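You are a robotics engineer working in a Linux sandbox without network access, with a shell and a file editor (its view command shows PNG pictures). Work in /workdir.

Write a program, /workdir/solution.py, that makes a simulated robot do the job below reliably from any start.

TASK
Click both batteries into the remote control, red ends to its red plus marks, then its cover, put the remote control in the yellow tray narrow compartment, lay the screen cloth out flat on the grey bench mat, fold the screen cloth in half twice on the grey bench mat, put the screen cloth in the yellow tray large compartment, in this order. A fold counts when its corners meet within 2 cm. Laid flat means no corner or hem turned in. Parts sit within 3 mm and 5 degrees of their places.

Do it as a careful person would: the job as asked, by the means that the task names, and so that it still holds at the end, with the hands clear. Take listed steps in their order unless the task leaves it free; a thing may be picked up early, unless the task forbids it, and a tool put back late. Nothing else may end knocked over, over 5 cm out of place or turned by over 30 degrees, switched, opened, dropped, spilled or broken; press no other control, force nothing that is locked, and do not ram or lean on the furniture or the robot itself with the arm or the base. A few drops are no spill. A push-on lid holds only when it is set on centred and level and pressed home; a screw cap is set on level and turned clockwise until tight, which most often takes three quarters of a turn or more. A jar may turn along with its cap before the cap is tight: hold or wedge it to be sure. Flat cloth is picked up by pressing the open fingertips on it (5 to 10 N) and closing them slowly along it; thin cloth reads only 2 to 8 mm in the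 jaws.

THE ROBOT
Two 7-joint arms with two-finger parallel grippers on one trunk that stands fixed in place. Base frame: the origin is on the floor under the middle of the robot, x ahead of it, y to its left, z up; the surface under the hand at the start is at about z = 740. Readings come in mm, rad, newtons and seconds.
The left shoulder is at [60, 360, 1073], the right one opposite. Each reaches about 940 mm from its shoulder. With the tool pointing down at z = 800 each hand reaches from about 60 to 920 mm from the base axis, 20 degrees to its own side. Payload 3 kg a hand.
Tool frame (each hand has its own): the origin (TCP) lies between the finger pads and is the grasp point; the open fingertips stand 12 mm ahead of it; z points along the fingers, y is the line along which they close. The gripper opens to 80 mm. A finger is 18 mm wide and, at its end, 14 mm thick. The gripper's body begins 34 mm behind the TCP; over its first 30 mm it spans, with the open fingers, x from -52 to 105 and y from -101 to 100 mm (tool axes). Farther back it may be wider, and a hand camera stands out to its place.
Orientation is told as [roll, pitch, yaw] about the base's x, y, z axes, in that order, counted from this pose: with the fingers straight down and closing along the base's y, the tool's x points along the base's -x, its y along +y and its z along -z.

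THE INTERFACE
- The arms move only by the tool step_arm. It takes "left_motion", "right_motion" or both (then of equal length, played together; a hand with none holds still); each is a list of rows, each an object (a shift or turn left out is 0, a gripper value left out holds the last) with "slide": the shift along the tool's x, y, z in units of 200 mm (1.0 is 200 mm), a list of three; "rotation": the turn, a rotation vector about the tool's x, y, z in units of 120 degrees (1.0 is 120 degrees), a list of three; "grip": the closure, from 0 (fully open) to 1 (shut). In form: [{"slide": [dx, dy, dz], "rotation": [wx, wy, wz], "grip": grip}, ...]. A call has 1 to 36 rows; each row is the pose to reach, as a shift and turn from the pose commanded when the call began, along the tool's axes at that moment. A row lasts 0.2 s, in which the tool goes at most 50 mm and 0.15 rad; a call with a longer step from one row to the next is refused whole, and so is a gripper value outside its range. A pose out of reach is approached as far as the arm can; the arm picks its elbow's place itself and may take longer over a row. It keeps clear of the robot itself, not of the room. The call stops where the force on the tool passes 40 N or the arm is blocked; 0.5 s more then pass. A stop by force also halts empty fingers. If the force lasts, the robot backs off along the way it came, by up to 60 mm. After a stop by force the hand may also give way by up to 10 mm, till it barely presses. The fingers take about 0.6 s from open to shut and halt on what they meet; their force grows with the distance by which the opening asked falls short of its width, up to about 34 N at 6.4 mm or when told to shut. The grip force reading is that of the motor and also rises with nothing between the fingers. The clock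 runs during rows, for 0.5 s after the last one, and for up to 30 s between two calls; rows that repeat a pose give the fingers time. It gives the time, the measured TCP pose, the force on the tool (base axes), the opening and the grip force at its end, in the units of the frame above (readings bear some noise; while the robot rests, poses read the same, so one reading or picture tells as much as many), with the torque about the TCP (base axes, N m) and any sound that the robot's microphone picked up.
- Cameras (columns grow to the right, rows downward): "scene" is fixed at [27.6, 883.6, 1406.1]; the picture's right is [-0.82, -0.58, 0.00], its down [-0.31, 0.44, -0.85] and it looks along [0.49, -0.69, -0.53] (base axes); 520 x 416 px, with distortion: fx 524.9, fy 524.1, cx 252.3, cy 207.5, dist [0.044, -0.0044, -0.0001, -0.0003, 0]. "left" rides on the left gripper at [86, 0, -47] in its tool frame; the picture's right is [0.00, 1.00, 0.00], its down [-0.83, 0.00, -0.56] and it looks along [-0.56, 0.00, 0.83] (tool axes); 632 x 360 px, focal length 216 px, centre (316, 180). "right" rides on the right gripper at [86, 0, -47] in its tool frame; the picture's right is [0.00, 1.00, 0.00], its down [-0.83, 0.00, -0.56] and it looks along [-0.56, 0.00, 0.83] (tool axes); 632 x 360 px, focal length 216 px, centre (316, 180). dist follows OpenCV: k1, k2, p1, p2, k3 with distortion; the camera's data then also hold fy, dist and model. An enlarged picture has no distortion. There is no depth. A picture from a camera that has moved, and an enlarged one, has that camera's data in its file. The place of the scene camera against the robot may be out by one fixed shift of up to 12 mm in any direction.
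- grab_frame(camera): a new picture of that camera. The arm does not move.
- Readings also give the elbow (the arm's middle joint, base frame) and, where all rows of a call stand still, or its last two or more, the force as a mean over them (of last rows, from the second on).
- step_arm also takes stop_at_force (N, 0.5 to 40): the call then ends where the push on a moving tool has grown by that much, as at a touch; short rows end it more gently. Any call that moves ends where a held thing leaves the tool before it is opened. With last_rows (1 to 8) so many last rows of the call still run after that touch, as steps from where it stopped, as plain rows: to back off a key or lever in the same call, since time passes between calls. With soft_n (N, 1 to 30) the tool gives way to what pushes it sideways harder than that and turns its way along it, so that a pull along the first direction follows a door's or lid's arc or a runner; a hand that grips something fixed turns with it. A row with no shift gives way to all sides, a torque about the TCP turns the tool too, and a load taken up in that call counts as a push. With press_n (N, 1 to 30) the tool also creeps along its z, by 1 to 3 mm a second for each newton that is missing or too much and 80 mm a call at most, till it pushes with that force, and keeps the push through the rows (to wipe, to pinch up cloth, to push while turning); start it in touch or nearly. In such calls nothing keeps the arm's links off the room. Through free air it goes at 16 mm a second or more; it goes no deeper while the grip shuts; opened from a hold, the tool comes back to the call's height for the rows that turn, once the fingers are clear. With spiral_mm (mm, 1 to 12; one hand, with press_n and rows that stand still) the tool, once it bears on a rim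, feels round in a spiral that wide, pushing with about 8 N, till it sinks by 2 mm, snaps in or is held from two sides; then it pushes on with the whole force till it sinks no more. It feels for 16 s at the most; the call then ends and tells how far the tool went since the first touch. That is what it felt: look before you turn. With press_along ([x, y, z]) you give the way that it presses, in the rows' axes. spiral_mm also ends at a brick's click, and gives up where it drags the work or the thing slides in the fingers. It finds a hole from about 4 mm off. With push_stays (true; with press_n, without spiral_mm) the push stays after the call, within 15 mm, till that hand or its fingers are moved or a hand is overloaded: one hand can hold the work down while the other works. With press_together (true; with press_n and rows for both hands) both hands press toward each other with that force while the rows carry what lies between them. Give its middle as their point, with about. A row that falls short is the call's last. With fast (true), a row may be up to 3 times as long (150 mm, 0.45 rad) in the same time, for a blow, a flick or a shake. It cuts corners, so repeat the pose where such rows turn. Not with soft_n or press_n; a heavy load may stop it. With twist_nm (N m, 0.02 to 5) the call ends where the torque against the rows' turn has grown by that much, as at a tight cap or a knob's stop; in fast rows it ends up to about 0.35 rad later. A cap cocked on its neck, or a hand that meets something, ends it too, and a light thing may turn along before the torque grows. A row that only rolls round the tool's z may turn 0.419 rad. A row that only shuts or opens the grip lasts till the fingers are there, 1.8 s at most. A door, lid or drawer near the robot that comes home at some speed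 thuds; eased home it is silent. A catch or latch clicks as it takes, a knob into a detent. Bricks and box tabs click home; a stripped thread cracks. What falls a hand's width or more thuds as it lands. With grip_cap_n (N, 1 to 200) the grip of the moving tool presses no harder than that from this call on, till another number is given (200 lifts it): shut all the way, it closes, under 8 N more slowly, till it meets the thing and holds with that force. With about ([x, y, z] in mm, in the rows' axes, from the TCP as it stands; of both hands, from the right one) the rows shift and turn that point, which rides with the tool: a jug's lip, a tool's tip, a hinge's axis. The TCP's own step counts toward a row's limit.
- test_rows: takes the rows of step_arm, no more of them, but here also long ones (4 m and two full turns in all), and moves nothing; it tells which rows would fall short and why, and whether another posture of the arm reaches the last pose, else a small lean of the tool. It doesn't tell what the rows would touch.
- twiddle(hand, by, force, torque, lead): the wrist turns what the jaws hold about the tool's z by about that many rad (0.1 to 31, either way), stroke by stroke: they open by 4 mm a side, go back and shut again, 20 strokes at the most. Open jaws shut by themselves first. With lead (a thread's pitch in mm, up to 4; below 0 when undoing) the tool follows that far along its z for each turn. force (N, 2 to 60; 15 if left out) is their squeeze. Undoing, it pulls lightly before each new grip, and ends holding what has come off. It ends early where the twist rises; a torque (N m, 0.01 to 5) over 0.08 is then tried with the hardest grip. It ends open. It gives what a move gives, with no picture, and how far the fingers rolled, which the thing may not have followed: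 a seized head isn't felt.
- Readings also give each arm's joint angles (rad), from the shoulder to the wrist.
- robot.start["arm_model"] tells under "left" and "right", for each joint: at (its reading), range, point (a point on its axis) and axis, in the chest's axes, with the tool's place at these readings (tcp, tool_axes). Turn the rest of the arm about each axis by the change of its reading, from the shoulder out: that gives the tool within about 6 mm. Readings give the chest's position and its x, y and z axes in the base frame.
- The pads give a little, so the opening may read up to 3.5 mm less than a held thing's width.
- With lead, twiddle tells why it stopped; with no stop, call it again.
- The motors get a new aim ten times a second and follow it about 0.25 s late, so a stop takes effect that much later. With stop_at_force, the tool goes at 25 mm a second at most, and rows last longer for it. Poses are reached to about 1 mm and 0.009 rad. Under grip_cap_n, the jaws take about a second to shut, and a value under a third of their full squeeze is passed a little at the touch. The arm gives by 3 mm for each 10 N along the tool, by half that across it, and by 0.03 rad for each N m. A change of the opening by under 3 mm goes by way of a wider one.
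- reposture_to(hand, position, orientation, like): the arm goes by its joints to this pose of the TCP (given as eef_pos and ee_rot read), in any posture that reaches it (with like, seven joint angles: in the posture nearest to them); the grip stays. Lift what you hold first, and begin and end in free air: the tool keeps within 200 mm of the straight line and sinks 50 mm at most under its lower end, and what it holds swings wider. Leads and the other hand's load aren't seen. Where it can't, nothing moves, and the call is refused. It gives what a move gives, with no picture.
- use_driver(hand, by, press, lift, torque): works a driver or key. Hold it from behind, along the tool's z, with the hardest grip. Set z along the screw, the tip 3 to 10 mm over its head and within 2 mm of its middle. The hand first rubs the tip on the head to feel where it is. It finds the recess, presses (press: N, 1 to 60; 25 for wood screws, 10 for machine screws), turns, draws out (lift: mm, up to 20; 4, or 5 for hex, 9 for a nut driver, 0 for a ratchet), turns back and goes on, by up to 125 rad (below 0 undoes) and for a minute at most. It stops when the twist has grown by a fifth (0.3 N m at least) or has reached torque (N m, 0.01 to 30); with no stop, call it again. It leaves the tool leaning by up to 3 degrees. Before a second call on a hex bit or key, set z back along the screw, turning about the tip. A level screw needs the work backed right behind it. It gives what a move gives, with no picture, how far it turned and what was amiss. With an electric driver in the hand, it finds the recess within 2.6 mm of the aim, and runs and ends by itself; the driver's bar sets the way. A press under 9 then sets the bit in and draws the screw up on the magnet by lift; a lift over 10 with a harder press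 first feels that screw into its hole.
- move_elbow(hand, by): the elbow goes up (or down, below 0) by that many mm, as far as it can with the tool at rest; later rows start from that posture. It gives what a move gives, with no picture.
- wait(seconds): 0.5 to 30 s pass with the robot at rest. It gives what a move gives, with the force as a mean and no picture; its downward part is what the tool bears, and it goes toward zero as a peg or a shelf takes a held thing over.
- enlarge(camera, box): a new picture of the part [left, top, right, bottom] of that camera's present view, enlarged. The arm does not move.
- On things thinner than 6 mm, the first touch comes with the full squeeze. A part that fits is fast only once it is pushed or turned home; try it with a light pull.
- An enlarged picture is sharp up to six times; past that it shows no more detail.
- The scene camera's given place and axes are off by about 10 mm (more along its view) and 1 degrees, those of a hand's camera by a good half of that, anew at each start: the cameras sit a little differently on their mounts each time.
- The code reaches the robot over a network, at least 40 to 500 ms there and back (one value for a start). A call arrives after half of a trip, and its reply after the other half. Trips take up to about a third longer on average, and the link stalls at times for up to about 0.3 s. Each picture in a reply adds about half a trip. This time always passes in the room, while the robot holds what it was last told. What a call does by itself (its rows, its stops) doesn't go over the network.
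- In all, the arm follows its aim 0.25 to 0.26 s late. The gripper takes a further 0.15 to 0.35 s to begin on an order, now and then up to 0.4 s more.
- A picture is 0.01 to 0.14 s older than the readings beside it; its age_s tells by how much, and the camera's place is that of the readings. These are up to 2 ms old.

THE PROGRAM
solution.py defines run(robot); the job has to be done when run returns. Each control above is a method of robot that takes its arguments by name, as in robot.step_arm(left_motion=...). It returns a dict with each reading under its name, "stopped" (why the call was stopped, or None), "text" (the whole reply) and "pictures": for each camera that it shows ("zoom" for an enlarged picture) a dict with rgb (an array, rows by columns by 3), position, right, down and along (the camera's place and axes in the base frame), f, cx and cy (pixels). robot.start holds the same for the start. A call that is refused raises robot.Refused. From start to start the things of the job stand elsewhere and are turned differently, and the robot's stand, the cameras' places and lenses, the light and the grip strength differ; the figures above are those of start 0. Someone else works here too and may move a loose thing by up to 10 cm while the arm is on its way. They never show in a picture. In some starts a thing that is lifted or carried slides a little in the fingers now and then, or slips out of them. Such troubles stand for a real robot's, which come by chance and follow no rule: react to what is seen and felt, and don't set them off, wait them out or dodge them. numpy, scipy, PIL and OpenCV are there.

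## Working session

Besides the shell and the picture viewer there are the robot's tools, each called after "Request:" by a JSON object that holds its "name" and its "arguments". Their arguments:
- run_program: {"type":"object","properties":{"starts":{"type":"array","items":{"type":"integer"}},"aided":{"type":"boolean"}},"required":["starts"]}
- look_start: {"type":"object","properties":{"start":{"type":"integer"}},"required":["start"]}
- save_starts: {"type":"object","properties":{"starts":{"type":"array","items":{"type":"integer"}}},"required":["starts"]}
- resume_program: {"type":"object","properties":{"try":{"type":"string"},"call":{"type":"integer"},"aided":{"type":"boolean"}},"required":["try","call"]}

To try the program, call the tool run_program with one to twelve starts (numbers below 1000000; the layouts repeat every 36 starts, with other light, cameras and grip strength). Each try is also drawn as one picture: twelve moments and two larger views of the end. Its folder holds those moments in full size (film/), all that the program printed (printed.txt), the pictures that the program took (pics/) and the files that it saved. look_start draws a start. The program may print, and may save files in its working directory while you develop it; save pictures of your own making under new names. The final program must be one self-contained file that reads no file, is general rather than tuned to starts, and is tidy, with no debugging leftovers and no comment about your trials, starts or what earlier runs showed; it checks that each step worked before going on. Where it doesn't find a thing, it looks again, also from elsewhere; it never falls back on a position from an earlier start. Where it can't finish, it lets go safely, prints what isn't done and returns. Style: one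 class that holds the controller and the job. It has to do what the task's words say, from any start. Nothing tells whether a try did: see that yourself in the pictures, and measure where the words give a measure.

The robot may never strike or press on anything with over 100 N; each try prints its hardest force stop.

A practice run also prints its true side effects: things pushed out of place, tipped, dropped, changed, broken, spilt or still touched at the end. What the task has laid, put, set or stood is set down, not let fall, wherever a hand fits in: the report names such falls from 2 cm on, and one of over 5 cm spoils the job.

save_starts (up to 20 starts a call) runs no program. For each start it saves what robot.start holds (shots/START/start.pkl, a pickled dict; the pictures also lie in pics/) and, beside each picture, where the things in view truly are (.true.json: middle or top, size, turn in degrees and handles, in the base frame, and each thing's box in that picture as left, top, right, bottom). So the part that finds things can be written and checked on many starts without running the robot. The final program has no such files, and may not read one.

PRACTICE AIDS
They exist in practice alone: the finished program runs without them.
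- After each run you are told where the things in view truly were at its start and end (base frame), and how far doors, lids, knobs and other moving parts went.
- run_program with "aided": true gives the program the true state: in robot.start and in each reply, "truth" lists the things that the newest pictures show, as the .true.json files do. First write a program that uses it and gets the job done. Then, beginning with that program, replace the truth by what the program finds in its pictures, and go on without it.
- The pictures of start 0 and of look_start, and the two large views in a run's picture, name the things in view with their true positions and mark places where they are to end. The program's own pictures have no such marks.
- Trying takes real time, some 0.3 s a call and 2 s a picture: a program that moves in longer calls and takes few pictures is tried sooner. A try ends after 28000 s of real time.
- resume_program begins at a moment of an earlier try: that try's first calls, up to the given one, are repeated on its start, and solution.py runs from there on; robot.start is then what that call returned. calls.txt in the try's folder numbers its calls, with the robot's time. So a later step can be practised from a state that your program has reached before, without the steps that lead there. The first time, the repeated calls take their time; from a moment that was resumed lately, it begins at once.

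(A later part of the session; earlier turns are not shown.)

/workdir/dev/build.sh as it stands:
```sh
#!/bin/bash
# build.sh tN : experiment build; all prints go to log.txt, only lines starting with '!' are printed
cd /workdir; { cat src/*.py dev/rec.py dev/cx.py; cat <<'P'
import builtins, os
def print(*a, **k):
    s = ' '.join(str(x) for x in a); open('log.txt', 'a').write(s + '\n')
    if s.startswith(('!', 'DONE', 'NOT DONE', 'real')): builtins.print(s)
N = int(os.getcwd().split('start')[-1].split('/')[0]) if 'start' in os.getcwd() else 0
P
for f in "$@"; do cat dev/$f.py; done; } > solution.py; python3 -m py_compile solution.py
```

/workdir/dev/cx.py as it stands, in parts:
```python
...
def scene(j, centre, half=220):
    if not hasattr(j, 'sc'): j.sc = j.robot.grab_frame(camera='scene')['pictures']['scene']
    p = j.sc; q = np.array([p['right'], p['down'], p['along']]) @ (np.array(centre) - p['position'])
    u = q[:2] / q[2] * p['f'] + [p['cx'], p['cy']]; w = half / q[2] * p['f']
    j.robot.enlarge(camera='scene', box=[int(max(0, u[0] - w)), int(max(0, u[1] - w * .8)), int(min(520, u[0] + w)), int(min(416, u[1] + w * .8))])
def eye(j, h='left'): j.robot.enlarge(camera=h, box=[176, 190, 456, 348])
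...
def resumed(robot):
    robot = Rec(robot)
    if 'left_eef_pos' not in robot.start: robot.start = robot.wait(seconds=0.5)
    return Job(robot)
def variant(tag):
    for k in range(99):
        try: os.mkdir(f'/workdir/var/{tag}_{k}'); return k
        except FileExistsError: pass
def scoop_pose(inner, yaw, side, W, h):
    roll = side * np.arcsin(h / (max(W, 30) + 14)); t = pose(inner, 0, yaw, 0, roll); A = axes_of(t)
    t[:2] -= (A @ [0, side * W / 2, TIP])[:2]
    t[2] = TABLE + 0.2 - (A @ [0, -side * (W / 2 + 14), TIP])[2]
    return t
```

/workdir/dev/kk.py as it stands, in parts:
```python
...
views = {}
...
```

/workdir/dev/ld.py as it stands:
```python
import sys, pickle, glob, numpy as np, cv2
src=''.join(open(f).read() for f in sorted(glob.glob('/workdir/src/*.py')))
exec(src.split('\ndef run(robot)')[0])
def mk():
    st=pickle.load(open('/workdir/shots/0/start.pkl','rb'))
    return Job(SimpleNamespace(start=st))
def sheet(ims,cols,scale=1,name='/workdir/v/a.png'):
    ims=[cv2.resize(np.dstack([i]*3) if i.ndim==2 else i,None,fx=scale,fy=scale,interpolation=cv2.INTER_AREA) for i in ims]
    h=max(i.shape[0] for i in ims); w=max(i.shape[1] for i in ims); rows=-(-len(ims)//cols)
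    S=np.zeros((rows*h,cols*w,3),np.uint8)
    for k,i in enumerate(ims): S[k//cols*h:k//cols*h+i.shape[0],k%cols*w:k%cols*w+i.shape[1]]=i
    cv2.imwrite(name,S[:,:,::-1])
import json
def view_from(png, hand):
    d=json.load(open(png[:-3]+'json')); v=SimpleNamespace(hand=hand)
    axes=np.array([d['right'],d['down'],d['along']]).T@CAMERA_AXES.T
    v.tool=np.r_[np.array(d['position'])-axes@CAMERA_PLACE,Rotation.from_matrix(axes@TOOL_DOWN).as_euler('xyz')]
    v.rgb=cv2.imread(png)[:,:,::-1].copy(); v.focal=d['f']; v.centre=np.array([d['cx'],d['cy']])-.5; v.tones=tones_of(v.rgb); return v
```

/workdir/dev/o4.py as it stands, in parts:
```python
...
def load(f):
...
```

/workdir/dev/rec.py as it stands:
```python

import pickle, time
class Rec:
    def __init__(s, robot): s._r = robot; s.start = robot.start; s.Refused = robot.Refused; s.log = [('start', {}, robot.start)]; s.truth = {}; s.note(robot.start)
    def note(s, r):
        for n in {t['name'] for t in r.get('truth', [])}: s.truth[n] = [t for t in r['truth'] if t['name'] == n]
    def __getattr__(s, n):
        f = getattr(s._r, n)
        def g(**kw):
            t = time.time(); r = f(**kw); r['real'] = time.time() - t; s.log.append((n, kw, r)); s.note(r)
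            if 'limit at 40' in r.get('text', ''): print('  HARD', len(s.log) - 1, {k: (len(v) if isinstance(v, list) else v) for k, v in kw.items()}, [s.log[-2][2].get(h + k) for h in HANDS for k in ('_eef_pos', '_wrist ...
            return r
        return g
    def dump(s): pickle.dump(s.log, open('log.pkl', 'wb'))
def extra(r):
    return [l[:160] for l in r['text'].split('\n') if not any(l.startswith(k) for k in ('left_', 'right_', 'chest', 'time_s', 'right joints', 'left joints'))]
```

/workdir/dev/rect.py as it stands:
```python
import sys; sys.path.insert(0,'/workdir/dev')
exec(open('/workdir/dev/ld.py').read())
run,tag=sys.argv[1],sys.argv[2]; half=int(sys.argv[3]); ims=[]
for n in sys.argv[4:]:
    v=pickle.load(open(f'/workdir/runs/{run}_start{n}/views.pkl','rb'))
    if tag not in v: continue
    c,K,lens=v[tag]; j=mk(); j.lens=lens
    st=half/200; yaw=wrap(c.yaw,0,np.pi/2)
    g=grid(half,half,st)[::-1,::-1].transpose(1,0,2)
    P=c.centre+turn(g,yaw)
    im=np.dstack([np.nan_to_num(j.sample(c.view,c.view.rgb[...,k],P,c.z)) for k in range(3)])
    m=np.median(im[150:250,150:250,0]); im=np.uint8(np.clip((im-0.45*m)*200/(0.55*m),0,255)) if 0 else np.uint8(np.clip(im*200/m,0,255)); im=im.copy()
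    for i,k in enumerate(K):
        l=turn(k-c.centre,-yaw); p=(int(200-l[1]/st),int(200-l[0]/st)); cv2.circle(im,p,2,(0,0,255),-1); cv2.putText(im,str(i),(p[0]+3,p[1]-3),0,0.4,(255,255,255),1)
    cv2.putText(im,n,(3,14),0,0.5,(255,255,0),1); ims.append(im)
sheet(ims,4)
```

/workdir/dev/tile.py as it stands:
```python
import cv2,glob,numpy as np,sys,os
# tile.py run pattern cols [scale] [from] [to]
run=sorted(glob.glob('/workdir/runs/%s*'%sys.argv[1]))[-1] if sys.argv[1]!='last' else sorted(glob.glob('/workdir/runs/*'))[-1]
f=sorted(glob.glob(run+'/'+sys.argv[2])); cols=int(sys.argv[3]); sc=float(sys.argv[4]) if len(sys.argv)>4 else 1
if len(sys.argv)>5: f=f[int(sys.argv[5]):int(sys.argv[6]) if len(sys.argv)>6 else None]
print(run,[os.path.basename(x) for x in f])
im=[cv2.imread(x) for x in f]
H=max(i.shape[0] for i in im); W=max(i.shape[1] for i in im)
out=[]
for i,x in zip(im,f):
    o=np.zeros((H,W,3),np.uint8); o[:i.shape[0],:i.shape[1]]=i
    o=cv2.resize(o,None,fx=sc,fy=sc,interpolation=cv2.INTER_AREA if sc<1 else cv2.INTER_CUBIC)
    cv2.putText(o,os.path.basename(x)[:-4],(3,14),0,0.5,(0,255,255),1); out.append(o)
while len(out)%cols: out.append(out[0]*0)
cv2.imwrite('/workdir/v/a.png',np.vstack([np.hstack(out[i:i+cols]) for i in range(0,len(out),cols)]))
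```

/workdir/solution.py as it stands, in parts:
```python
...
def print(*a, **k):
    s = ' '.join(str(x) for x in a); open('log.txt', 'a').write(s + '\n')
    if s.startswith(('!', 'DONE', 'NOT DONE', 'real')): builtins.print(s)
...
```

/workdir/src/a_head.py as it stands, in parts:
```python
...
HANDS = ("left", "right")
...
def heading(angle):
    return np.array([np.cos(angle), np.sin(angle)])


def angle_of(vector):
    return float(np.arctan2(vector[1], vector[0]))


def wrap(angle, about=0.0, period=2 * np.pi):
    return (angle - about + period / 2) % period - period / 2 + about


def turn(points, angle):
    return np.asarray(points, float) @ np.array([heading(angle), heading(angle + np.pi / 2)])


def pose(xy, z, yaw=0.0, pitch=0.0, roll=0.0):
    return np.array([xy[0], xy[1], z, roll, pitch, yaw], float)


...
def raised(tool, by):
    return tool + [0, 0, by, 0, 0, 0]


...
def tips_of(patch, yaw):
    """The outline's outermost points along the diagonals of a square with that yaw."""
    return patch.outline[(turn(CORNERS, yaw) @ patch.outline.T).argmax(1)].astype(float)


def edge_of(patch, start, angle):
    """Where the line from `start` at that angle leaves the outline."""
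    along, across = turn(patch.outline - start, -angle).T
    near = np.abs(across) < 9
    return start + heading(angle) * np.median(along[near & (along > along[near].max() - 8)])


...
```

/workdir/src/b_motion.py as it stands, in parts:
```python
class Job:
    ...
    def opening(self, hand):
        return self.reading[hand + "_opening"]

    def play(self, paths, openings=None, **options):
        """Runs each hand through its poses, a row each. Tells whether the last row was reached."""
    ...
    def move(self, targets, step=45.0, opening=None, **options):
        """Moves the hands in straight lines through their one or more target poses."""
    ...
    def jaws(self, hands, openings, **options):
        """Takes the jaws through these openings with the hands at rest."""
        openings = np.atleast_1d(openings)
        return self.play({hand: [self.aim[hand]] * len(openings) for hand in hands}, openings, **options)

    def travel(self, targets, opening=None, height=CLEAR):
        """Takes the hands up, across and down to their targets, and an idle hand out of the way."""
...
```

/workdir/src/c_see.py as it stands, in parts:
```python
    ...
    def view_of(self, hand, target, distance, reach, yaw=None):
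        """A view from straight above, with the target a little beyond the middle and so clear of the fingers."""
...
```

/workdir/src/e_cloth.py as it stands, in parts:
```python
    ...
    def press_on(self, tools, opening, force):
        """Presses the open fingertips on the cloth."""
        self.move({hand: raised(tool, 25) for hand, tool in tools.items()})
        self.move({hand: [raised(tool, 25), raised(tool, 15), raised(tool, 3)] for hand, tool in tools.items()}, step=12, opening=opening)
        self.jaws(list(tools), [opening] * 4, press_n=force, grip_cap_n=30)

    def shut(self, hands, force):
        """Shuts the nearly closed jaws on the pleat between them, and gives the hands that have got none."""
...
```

View /workdir/v/a.png

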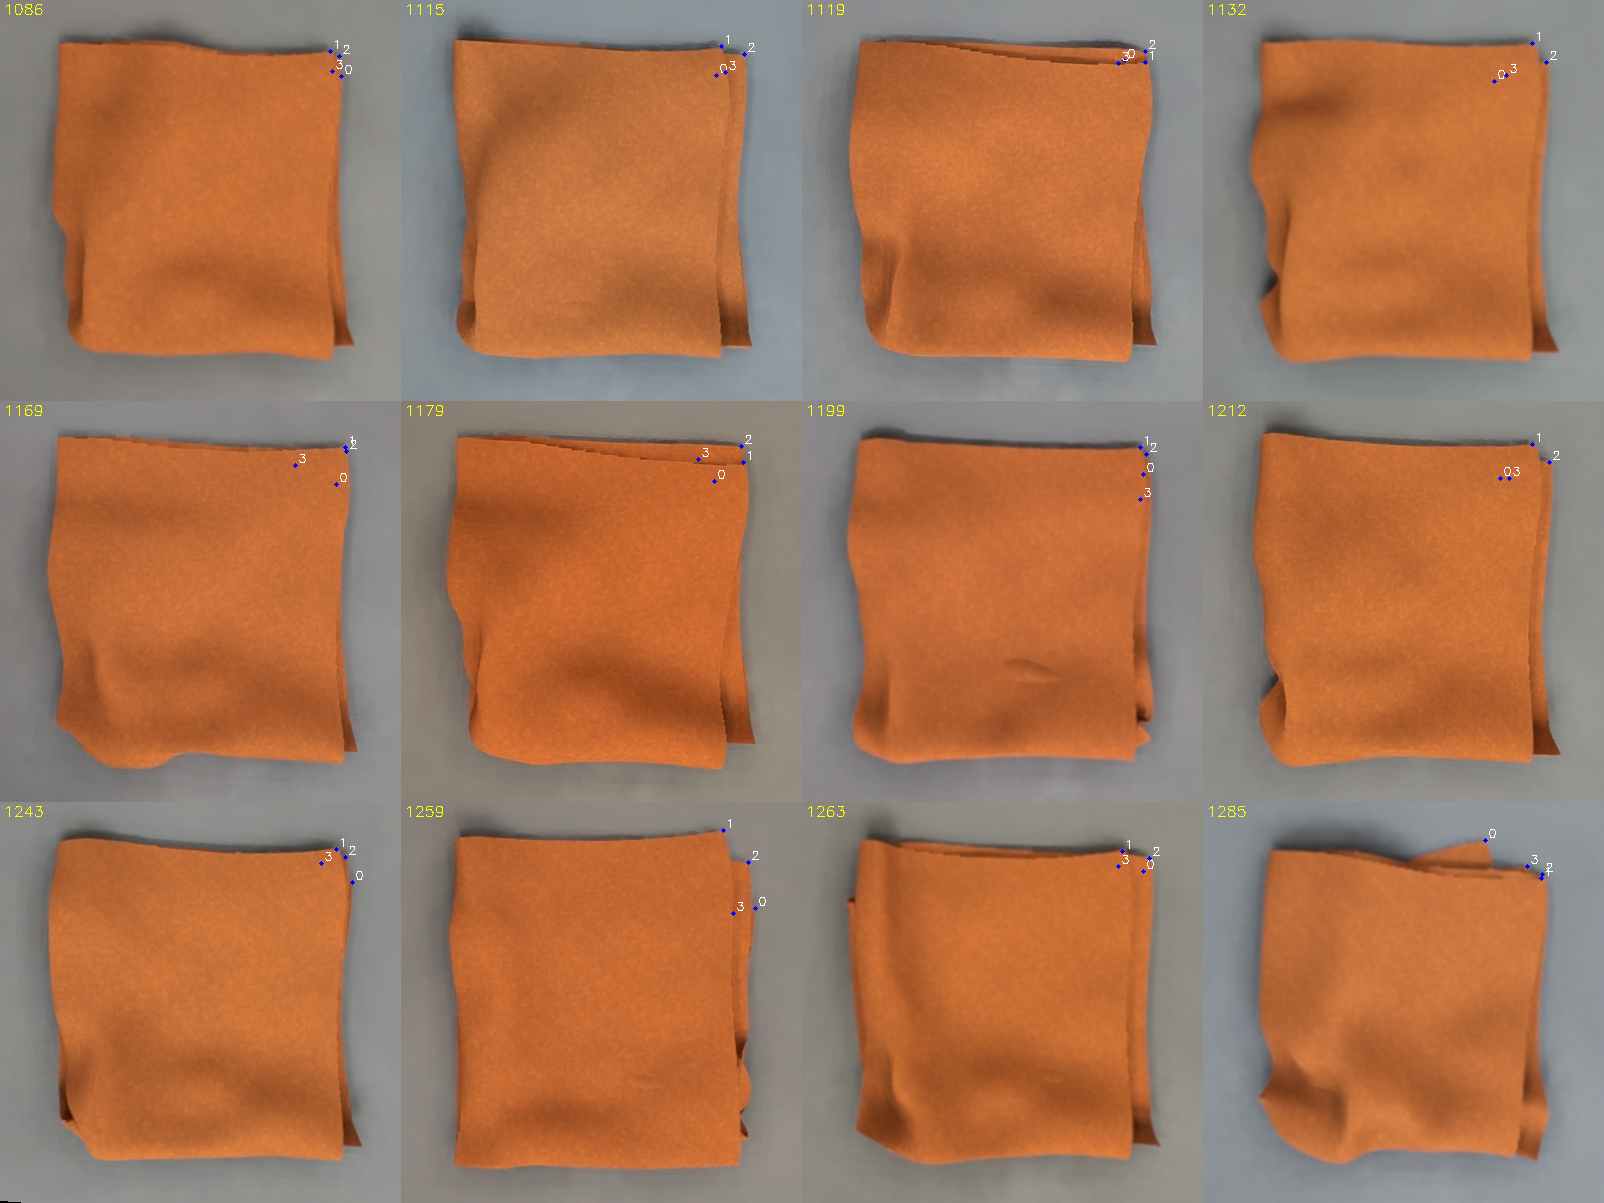

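```bash
cd /workdir && cat dev/d1.py dev/s3.py | head -60; python3 dev/rect.py 053 strip 175 1086 1115 1259 1263; sed -n 68,78p runs/053_start1086/calls.txt | cut -c1-150; python3 -c "
import json;d=json.load(open('shots/6/pics/000_scene.true.json'));d=d if isinstance(d,list) else d['things']
print([t['name'] for t in d])"
```

```text
V = {}
def run(robot):
    j = resumed(robot); h = 'left'
    c, _, j.lens = pickle.load(open('/workdir/runs/049_start438/views.pkl', 'rb'))['quarter']; yaw = wrap(c.yaw, 0, np.pi / 2)
    def K():
        j.robot.grab_frame(camera='left'); return turn(np.array(j.robot.truth['screen cloth'][0]['own_corners'])[:, :2] - c.centre, -yaw)
    f = lambda L: ' '.join('(%d %d)' % tuple(d) for d in np.round(L))
    K0 = K(); print('! start', f(K0))
    for name, p, d, F, W in (('corner', None, (-20, 0), 3, 0), ('corner', None, (0, -12), 3, 0), ('corner', None, (0, 15), 3, 0), ('corner', None, (15, 0), 3, 0),
                             ('corner', None, (-15, 0), 1.5, 0), ('spine', (-50, 55), (15, 0), 3, 0), ('spine', (-50, 55), (-15, 0), 3, 0), ('middle', (0, 0), (15, 0), 3, 76), ('middle', (0, 0), (-15, 0), 6, 76)):
        p = K0[0] + [28, 28] if p is None else np.array(p)
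        t = pose(c.centre + turn(p, yaw), 756, yaw)
        j.travel({h: raised(t, 25)}, opening=W, height=790); j.move({h: raised(t, 3)}, step=12); j.jaws([h], [W] * 4, press_n=F); z = j.measured(h)[2]
        j.move({h: j.aim[h] + np.r_[turn(d, yaw), 0, 0, 0, 0]}, step=5, press_n=F); fz = j.reading[h + '_wrist_force']
        j.move({h: raised(j.aim[h], 40)}); K1 = K()
        print('!', name, d, F, 'z', z, fz, 'moved L4 L3 L2 L1', f((K1 - K0)[[0, 3, 2, 1]]), 'max', round(max(np.linalg.norm(a - b) for a in K1 for b in K1))); K0 = K1
    j.view_of(h, np.r_[c.centre, 742], 260, 140, yaw)
V = {}
def rel(j, tag, yaw):
    K = np.array(j.robot.truth['screen cloth'][0]['own_corners'])[:, :2]; L = turn(K[1:] - K[0], -yaw).round().astype(int)
    print('!', tag, *['(%d %d)' % tuple(d) for d in L], 'max', round(max(np.linalg.norm(a - b) for a in K for b in K)), 'open', j.opening('left'), j.reading['left_grip_force'], extra(j.reading))
def run(robot):
    j = resumed(robot); h = 'left'; k = variant('s3a')
    c, _, j.lens = pickle.load(open('/workdir/runs/040_start107/views.pkl', 'rb'))['quarter']
    eye(j); yaw = wrap(c.yaw, 0, np.pi / 2); rel(j, f'v{k} before', yaw)
    spin = 0 if k < 2 else np.pi / 2; out = yaw + np.pi / 2 - spin; e = edge_of(c, c.centre, out); u = heading(out)
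    if k == 2:
        W = 56; t = pose(e - 17 * u, 755, yaw); j.travel({h: raised(t, 35)}, opening=W); j.move({h: raised(t, 3)}, step=12)
        j.jaws([h], [W] * 4, press_n=7, grip_cap_n=30); j.jaws([h], [0] * 8, press_n=7)
    else:
        W = 78 if k == 1 else 60; ty = out - np.pi / 2; Ws = np.linspace(W, 14, 7)
        path = [scoop_pose(e + (8 - W) * u, ty, -1, w, 3.5) for w in list(Ws) + [8]]
        j.travel({h: raised(path[0], 35)}, opening=W); j.move({h: raised(path[0], 3)}, step=12); j.jaws([h], [W] * 3, press_n=8)
        dz = j.aim[h][2] - path[0][2]; j.play({h: [raised(p, dz) for p in path[1:4]]}, Ws[1:4], press_n=8); eye(j)
        dz = j.aim[h][2] - path[3][2]; j.play({h: [raised(p, dz) for p in path[4:7]]}, Ws[4:7], press_n=8)
        dz = j.aim[h][2] - path[6][2]; j.play({h: [raised(path[7], dz)] * 5}, [0] * 5, press_n=8, grip_cap_n=30)
    eye(j); rel(j, 'shut', yaw); t = j.aim[h].copy(); t[3] = 0; t[2] = 780; t[:2] += 8 * u
    j.move({h: t}, step=10); eye(j); rel(j, 'up', yaw); scene(j, np.r_[c.centre, 760], 130)
    if spin:
        j.move({h: [pose(c.centre + turn(t[:2] - c.centre, a) * (1 + 0.3 * a), 780, t[5] + a) for a in np.linspace(0, spin, 13)[1:]]}); eye(j); rel(j, 'turned', yaw + spin)
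    t = j.aim[h].copy(); t[2] = 812; t[1] += 20; j.move({h: t}, step=12); eye(j); rel(j, 'high', yaw + spin); scene(j, np.r_[c.centre, 760], 130)
    tr = j.robot.truth['yellow tray large compartment'][0]; T = np.array(tr['top'][:2]); a = wrap(np.radians(tr['yaw']), 0, np.pi / 2); u = heading(a + np.pi / 2)
    f = lambda s, z: pose(T + u * s, z, wrap(a, t[5], np.pi / 2)); r = 65 if k == 2 else 48
    j.move({h: [f(-150, 812), f(-30, 812)]}, step=18); scene(j, np.r_[T, 780], 200); rel(j, 'rim', a + spin)
    j.move({h: [f(r - 26, 805), f(r, 763)]}, step=15); eye(j); rel(j, 'laid', a + spin)
    j.play({h: [f(r + (w - 8) / 2 * (k != 2), 763) for w in (20, 32, 44, 44)]}, [20, 32, 44, 44]); j.move({h: raised(j.aim[h], 80)})
    j.view_of(h, np.r_[T, 750], 300, 130, 0); rel(j, 'end', a + spin)
68 120.7 s step_arm
69 123.6 s step_arm
70 125.1 s step_arm
71 126.3 s step_arm
72 130.4 s step_arm
73 132.3 s step_arm
74 132.4 s enlarge
75 132.7 s enlarge
76 136.2 s step_arm
77 137.4 s step_arm
78 138.2 s step_arm
['remote control', 'battery', 'battery', 'battery cover', 'yellow tray narrow compartment', 'screen cloth', 'grey bench mat', 'yellow tray large compartment', 'remote board', 'yellow tray', 'red loom', 'yellow loom', 'red plug', 'red plug', 'yellow plug', 'yellow plug']
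```

View /workdir/v/a.png

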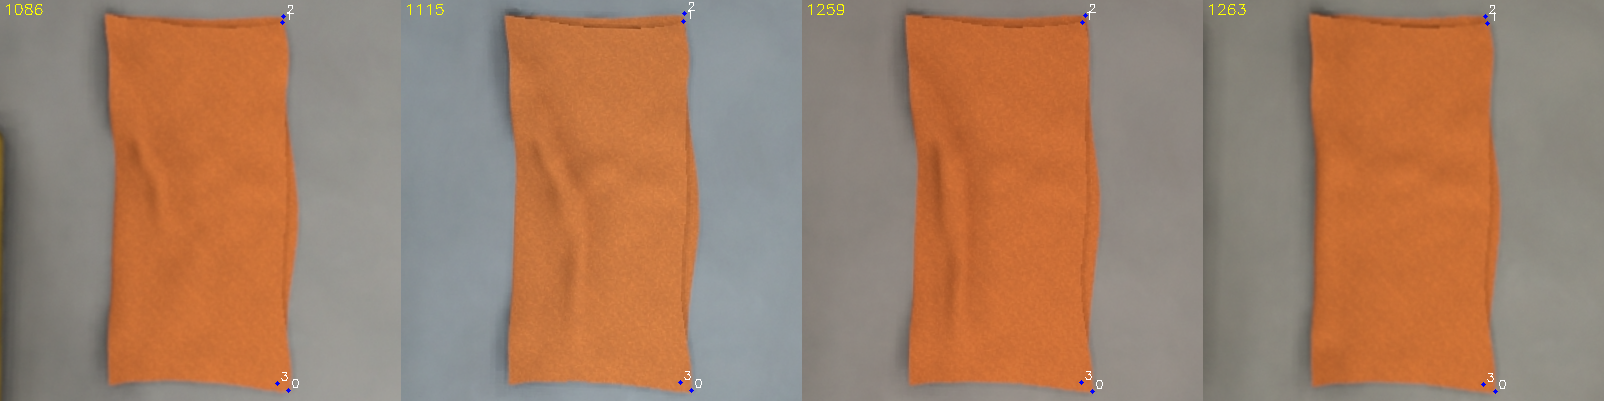

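```bash
cd /workdir && cat > dev/f1.py <<'E'
V = {}
fmt = lambda L: ' '.join('(%d %d)' % tuple(d) for d in np.round(L))
def run(robot):
    j = resumed(robot); k = variant('f1a')
    P = dict(W=44, F=10, H=100, hemin=16, spin=4, clear=1.5, h=1.3, zend=762)
    P.update([{}, {}, {}, {}][k % 4])
    c, K, j.lens = pickle.load(open('/workdir/runs/053_start%d/views.pkl' % N, 'rb'))['strip']
    tips = tips_of(c, wrap(c.yaw, 0, np.pi)); yaw = angle_of(tips[1] - tips[3]); along, across = heading(yaw), heading(yaw + np.pi / 2)
    O = (K[0] + K[3]) / 2
    def rel(tag):
        Q = np.array(j.robot.truth['screen cloth'][0]['own_corners'])
        print('!', tag, 'K0 K3 | K1 K2', fmt(turn(Q[[0, 3, 1, 2], :2] - O, -yaw)), 'z', Q[[0, 3, 1, 2], 2] - 740, 'max', round(max(np.linalg.norm(a - b) for a in Q for b in Q)), [j.opening(h) for h in HANDS])
    W = P['W']
    edge = {'right': K[1] + P['hemin'] * across - 1.5 * along, 'left': tips[0] - 8 * along - P['spin'] * across}
    edge['left'] = edge_of(c, edge['left'] - 30 * along - 30 * across, yaw + np.pi / 2) + 30 * along - P['spin'] * across - 8 * along
    inner = {h: e + (P['clear'] - W) * along for h, e in edge.items()}
    ty = {'left': yaw - np.pi / 2, 'right': yaw + np.pi / 2}; side = {'left': -1, 'right': 1}
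    Ws = np.r_[np.arange(W, 9, -7), 8]
    path = {h: [raised(scoop_pose(inner[h], ty[h], side[h], w, P['h'] if h == 'right' else 0), 1.5) for w in Ws] for h in HANDS}
    j.travel({h: raised(path[h][0], 35) for h in HANDS}, opening=W)
    j.press_on({h: path[h][0] for h in HANDS}, W, P['F']); eye(j, 'right'); eye(j, 'left'); rel('pressed')
    sunk = {h: j.aim[h][2] - path[h][0][2] for h in HANDS}
    j.play({h: [raised(p, sunk[h]) for p in path[h][1:-1]] for h in HANDS}, Ws[1:-1], press_n=P['F']); eye(j, 'right')
    j.shut(list(HANDS), P['F']); eye(j, 'right'); eye(j, 'left'); rel('shut')
    start = {h: j.aim[h][:2].copy() for h in HANDS}
    span = (start['right'] - O) @ along - (W + 1.5)
    def at(t): return {h: pose(start[h] - span * (1 - np.cos(t)) / 2 * along, P['zend'] + P['H'] * np.sin(t), ty[h]) for h in HANDS}
    mid = np.r_[c.centre, 780]
    for a, b in ((0, 0.5), (0.5, 1.57), (1.57, 2.5), (2.5, np.pi)):
        ts = np.linspace(a, b, 8)[1:]
        j.move({h: [at(t)[h] for t in ts] for h in HANDS}); scene(j, mid, 170); rel(round(b, 1))
    eye(j, 'right'); eye(j, 'left')
    ws = [12, 22, 34, 46, 46]
    j.play({h: [j.aim[h] - np.r_[along * (w - 4) / 2, 0, 0, 0, 0] for w in ws] for h in HANDS}, ws); eye(j, 'right'); eye(j, 'left'); rel('open')
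    j.move({h: raised(j.aim[h], 60) for h in HANDS}, step=12); scene(j, mid, 170); rel('end')
    j.view_of('left', np.r_[O + 80 * (along + across), 742], 260, 140, yaw)
E
dev/build.sh f1
```

```text
(no output)
```

Request:
{"name": "resume_program", "arguments": {"try": "053_start1086", "call": 74, "aided": true}}

```text
start 1086: the program ran to its end; ended at 190 s after 37 calls; force stops 0; side effects: none; picture: runs/054_start1086/film.png
truly, at the start (base frame, mm): remote control middle [396.0, -265.0, 761.0], turned 91.0 degrees; battery middle [460.0, -205.0, 755.0], turned 91.0 degrees; battery middle [496.0, -204.0, 755.0], turned -89.0 degrees; battery cover middle [478.0, -315.0, 757.0], turned 85.0 degrees; yellow tray narrow compartment top [565.0, 399.0, 744.0], turned -105.0 degrees; screen cloth middle [483.0, 176.0, 753.0], its own corners [[363.0, 74.0, 741.0], [574.0, 70.0, 741.0], [595.0, 266.0, 743.0], [377.0, 276.0, 742.0]], 43% lying open; grey bench mat top [480.0, 160.0, 740.0], turned 0.0 degrees; yellow tray large compartment top [417.0, 439.0, 744.0], turned -105.0 degrees; red loom middle [570.0, -386.0, 743.0]; yellow loom middle [670.0, -386.0, 743.0]; remote board middle [438.0, -265.0, 745.0], turned 1.0 degrees; red plug middle [593.0, -468.0, 745.0], turned -95.0 degrees; yellow plug middle [647.0, -468.0, 745.0], turned -76.0 degrees; red plug middle [547.0, -468.0, 745.0], turned -85.0 degrees; yellow plug middle [693.0, -468.0, 745.0], turned -109.0 degrees
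truly, at the end (base frame, mm): remote control middle [396.0, -265.0, 761.0], turned 91.0 degrees; battery middle [460.0, -205.0, 755.0], turned 91.0 degrees; battery middle [496.0, -204.0, 755.0], turned -89.0 degrees; battery cover middle [478.0, -315.0, 757.0], turned 85.0 degrees; yellow tray narrow compartment top [565.0, 399.0, 744.0], turned -105.0 degrees; screen cloth middle [380.0, 153.0, 748.0], its own corners [[303.0, 85.0, 741.0], [341.0, 85.0, 765.0], [351.0, 83.0, 751.0], [304.0, 105.0, 741.0]], 22% lying open; grey bench mat top [480.0, 160.0, 740.0], turned 0.0 degrees; yellow tray large compartment top [417.0, 439.0, 744.0], turned -105.0 degrees; red plug middle [547.0, -468.0, 745.0], turned -85.0 degrees; red loom middle [570.0, -386.0, 743.0]; yellow tray middle [460.0, 428.0, 752.0], turned -105.0 degrees; remote board middle [438.0, -265.0, 745.0], turned 1.0 degrees; red plug middle [593.0, -468.0, 745.0], turned -95.0 degrees; yellow plug middle [647.0, -468.0, 745.0], turned -76.0 degrees; yellow loom middle [670.0, -386.0, 743.0]; yellow plug middle [693.0, -468.0, 745.0], turned -109.0 degrees
! pressed K0 K3 | K1 K2 (-2 -5) (3 5) (319 -5) (324 -6) z [2. 1. 2. 1.] max 326 [43.5, 43.7]
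! shut K0 K3 | K1 K2 (9 -16) (5 3) (285 -2) (284 -2) z [1. 1. 7. 1.] max 280 [2.3, 3.8]
! 0.5 K0 K3 | K1 K2 (9 -16) (5 3) (270 -2) (269 -3) z [ 1.  1. 60. 53.] max 271 [2.3, 3.5]
! 1.6 K0 K3 | K1 K2 (9 -16) (5 3) (166 -2) (165 -2) z [  1.   1. 112. 105.] max 195 [2.3, 3.5]
! 2.5 K0 K3 | K1 K2 (9 -16) (5 3) (69 -2) (68 -2) z [ 1.  1. 73. 67.] max 96 [2.3, 3.5]
! 3.1 K0 K3 | K1 K2 (9 -16) (5 3) (47 -2) (47 -2) z [ 2.  1. 15.  8.] max 44 [2.3, 3.8]
! open K0 K3 | K1 K2 (8 -17) (5 2) (45 -3) (53 -9) z [ 1.  1. 13.  6.] max 50 [45.4, 46.0]
! end K0 K3 | K1 K2 (8 -18) (5 2) (45 -9) (55 -8) z [ 1.  1. 25. 11.] max 53 [45.4, 46.0]
```

```bash
cd /workdir && cat runs/054_start1086/log.txt | grep pinch; python3 dev/tile.py 054 'pics/*zoom.png' 4 0.75
```

```text
  pinch 3.5/5 3.8/22
  pinch 2.8/7 3.8/22
  pinch 2.3/12 3.8/22
/workdir/runs/054_start1086 ['096_zoom.png', '103_zoom.png', '104_zoom.png', '106_zoom.png', '115_zoom.png', '116_zoom.png', '119_zoom.png', '121_zoom.png', '123_zoom.png', '125_zoom.png', '126_zoom.png', '127_zoom.png', '130_zoom.png', '131_zoom.png', '133_zoom.png', '139_zoom.png']
```

View /workdir/v/a.png

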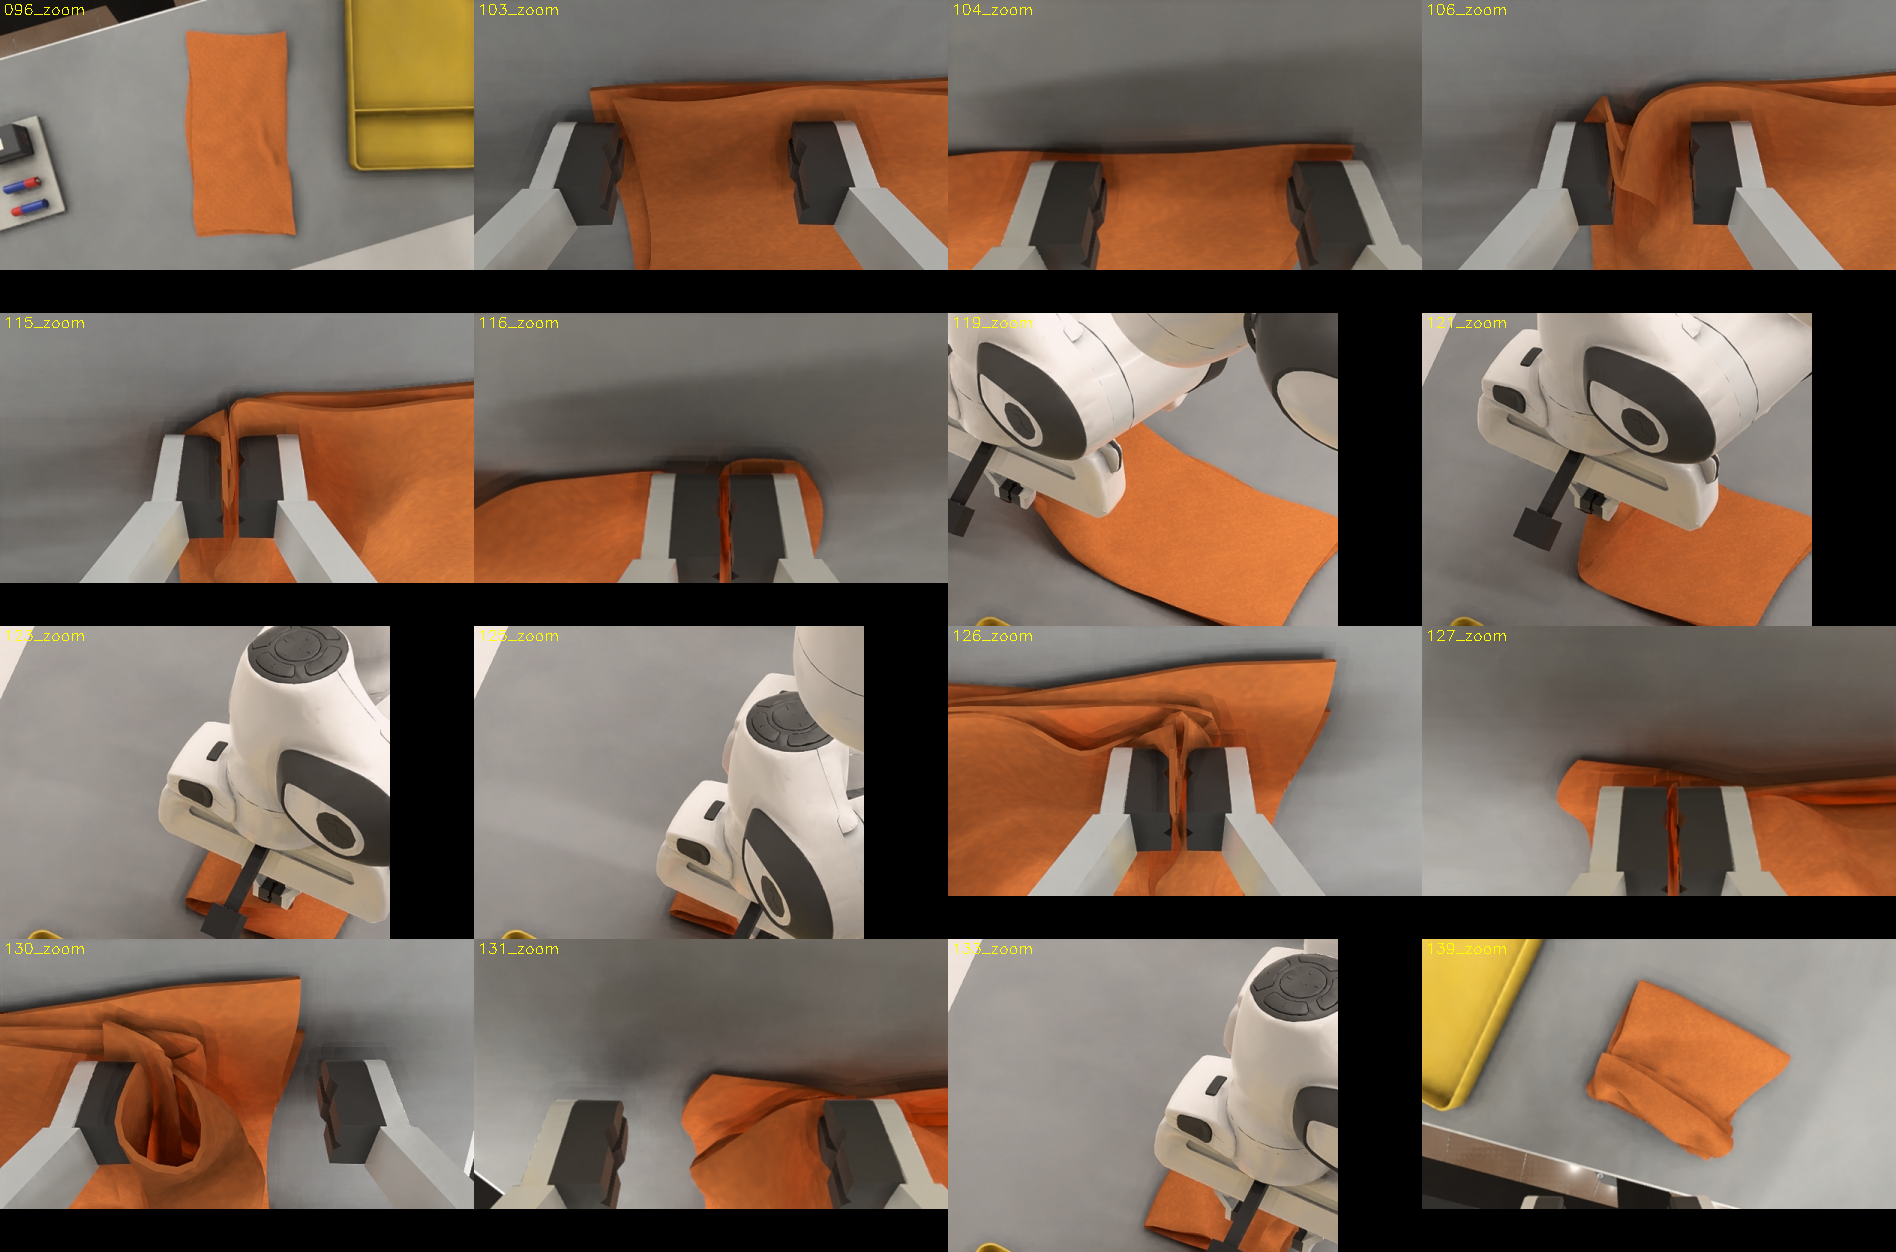

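```bash
cd /workdir && cat > dev/f1.py <<'E'
V = {}
fmt = lambda L: ' '.join('(%d %d)' % tuple(d) for d in np.round(L))
def run(robot):
    j = resumed(robot); k = variant('f1b')
    P = dict(W=27, F=20, H=112, hemin=12, spin=4, clear=1.5, h=1.3, zend=764)
    P.update([{}, dict(W=33, F=15), {}, {}][k % 4])
    c, K, j.lens = pickle.load(open('/workdir/runs/053_start%d/views.pkl' % N, 'rb'))['strip']
    tips = tips_of(c, wrap(c.yaw, 0, np.pi)); yaw = angle_of(tips[1] - tips[3]); along, across = heading(yaw), heading(yaw + np.pi / 2)
    O = (K[0] + K[3]) / 2
    def rel(tag):
        Q = np.array(j.robot.truth['screen cloth'][0]['own_corners'])
        print('!', tag, 'K0 K3 | K1 K2', fmt(turn(Q[[0, 3, 1, 2], :2] - O, -yaw)), 'z', Q[[0, 3, 1, 2], 2] - 740, 'max', round(max(np.linalg.norm(a - b) for a in Q for b in Q)), [(j.opening(h), round(j.reading[h + '_grip_force'])) for h in HANDS])
    W = P['W']
    edge = {'right': K[1] + P['hemin'] * across - 1.0 * along}
    edge['left'] = edge_of(c, tips[0] - 38 * along - 30 * across, yaw + np.pi / 2) + 30 * along - P['spin'] * across
    inner = {h: e + (P['clear'] - W) * along for h, e in edge.items()}
    ty = {'left': yaw - np.pi / 2, 'right': yaw + np.pi / 2}; side = {'left': -1, 'right': 1}
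    Ws = np.linspace(W, 5, 4)
    path = {h: [raised(scoop_pose(inner[h], ty[h], side[h], w, P['h'] if h == 'right' else 0), 1.5) for w in Ws] for h in HANDS}
    j.travel({h: raised(path[h][0], 35) for h in HANDS}, opening=W)
    j.press_on({h: path[h][0] for h in HANDS}, W, P['F']); eye(j, 'right'); eye(j, 'left'); rel('pressed')
    sunk = {h: j.aim[h][2] - path[h][0][2] for h in HANDS}
    j.play({h: [raised(p, sunk[h]) for p in path[h][1:-1]] for h in HANDS}, Ws[1:-1], press_n=P['F']); eye(j, 'right')
    j.play({h: [np.r_[path[h][-1][:2], j.aim[h][2:]]] * 10 for h in HANDS}, 0, press_n=P['F'] / 2); eye(j, 'right'); eye(j, 'left'); rel('shut')
    start = {h: j.aim[h][:2].copy() for h in HANDS}
    span = (start['right'] - O) @ along - (W + 1.5)
    def at(t): return {h: pose(start[h] - span * (1 - np.cos(t)) / 2 * along, P['zend'] + P['H'] * np.sin(t), ty[h]) for h in HANDS}
    mid = np.r_[c.centre, 780]
    for a, b in ((0, 1.57), (1.57, np.pi)):
        ts = np.linspace(a, b, 12)[1:]
        j.move({h: [at(t)[h] for t in ts] for h in HANDS}); eye(j, 'right'); rel(round(b, 1))
    eye(j, 'left')
    j.jaws(list(HANDS), [20, 40, 60, 60]); eye(j, 'right'); eye(j, 'left'); rel('open')
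    j.move({h: raised(j.aim[h], 60) for h in HANDS}, step=12)
    j.view_of('left', np.r_[O + 80 * (along + across), 742], 260, 140, yaw); rel('end')
E
dev/build.sh f1
```

```text
(no output)
```

Request:
{"name": "resume_program", "arguments": {"try": "053_start1086", "call": 74, "aided": true}}

```text
start 1086: the program ran to its end; ended at 166 s after 26 calls; force stops 0; side effects: none; picture: runs/055_start1086/film.png
truly, at the start (base frame, mm): remote control middle [396.0, -265.0, 761.0], turned 91.0 degrees; battery middle [460.0, -205.0, 755.0], turned 91.0 degrees; battery middle [496.0, -204.0, 755.0], turned -89.0 degrees; battery cover middle [478.0, -315.0, 757.0], turned 85.0 degrees; yellow tray narrow compartment top [565.0, 399.0, 744.0], turned -105.0 degrees; screen cloth middle [483.0, 176.0, 753.0], its own corners [[363.0, 74.0, 741.0], [574.0, 70.0, 741.0], [595.0, 266.0, 743.0], [377.0, 276.0, 742.0]], 43% lying open; grey bench mat top [480.0, 160.0, 740.0], turned 0.0 degrees; yellow tray large compartment top [417.0, 439.0, 744.0], turned -105.0 degrees; red loom middle [570.0, -386.0, 743.0]; yellow loom middle [670.0, -386.0, 743.0]; remote board middle [438.0, -265.0, 745.0], turned 1.0 degrees; red plug middle [593.0, -468.0, 745.0], turned -95.0 degrees; yellow plug middle [647.0, -468.0, 745.0], turned -76.0 degrees; red plug middle [547.0, -468.0, 745.0], turned -85.0 degrees; yellow plug middle [693.0, -468.0, 745.0], turned -109.0 degrees
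truly, at the end (base frame, mm): remote control middle [396.0, -265.0, 761.0], turned 91.0 degrees; battery middle [460.0, -205.0, 755.0], turned 91.0 degrees; battery middle [496.0, -204.0, 755.0], turned -89.0 degrees; battery cover middle [478.0, -315.0, 757.0], turned 85.0 degrees; yellow tray narrow compartment top [565.0, 399.0, 744.0], turned -105.0 degrees; screen cloth middle [422.0, 126.0, 745.0], its own corners [[298.0, 92.0, 741.0], [319.0, 100.0, 759.0], [568.0, 1.0, 747.0], [304.0, 107.0, 741.0]], 39% lying open; grey bench mat top [480.0, 160.0, 740.0], turned 0.0 degrees; yellow tray large compartment top [417.0, 439.0, 744.0], turned -105.0 degrees; red plug middle [547.0, -468.0, 745.0], turned -85.0 degrees; red loom middle [570.0, -386.0, 743.0]; remote board middle [438.0, -265.0, 745.0], turned 1.0 degrees; yellow tray middle [460.0, 428.0, 752.0], turned -105.0 degrees; red plug middle [593.0, -468.0, 745.0], turned -95.0 degrees; yellow plug middle [647.0, -468.0, 745.0], turned -76.0 degrees; yellow loom middle [670.0, -386.0, 743.0]; yellow plug middle [693.0, -468.0, 745.0], turned -109.0 degrees
! pressed K0 K3 | K1 K2 (-2 -5) (3 5) (318 -4) (324 -6) z [2. 1. 7. 0.] max 326 [(26.0, 0), (26.8, 0)]
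! shut K0 K3 | K1 K2 (2 -7) (4 4) (298 5) (320 -5) z [3. 1. 2. 1.] max 318 [(0.3, 18), (5.4, 6)]
! 1.6 K0 K3 | K1 K2 (2 -11) (4 4) (162 4) (322 -7) z [  1.   1. 122.   1.] max 321 [(0.3, 17), (2.1, 22)]
! 3.1 K0 K3 | K1 K2 (2 -12) (4 4) (27 4) (285 -40) z [ 1.  1. 11.  8.] max 284 [(0.3, 18), (2.1, 22)]
! open K0 K3 | K1 K2 (2 -12) (4 4) (51 -2) (285 -38) z [ 1.  1. 26.  7.] max 285 [(60.1, 0), (60.2, 0)]
! end K0 K3 | K1 K2 (2 -12) (4 4) (20 1) (285 -38) z [ 1.  1. 19.  7.] max 285 [(60.1, 0), (60.2, 0)]
```

```bash
cd /workdir && python3 dev/tile.py 055 'pics/*zoom.png' 4 0.65 1
```

```text
/workdir/runs/055_start1086 ['104_zoom.png', '105_zoom.png', '107_zoom.png', '109_zoom.png', '110_zoom.png', '113_zoom.png', '115_zoom.png', '116_zoom.png', '118_zoom.png', '119_zoom.png', '126_zoom.png']
```

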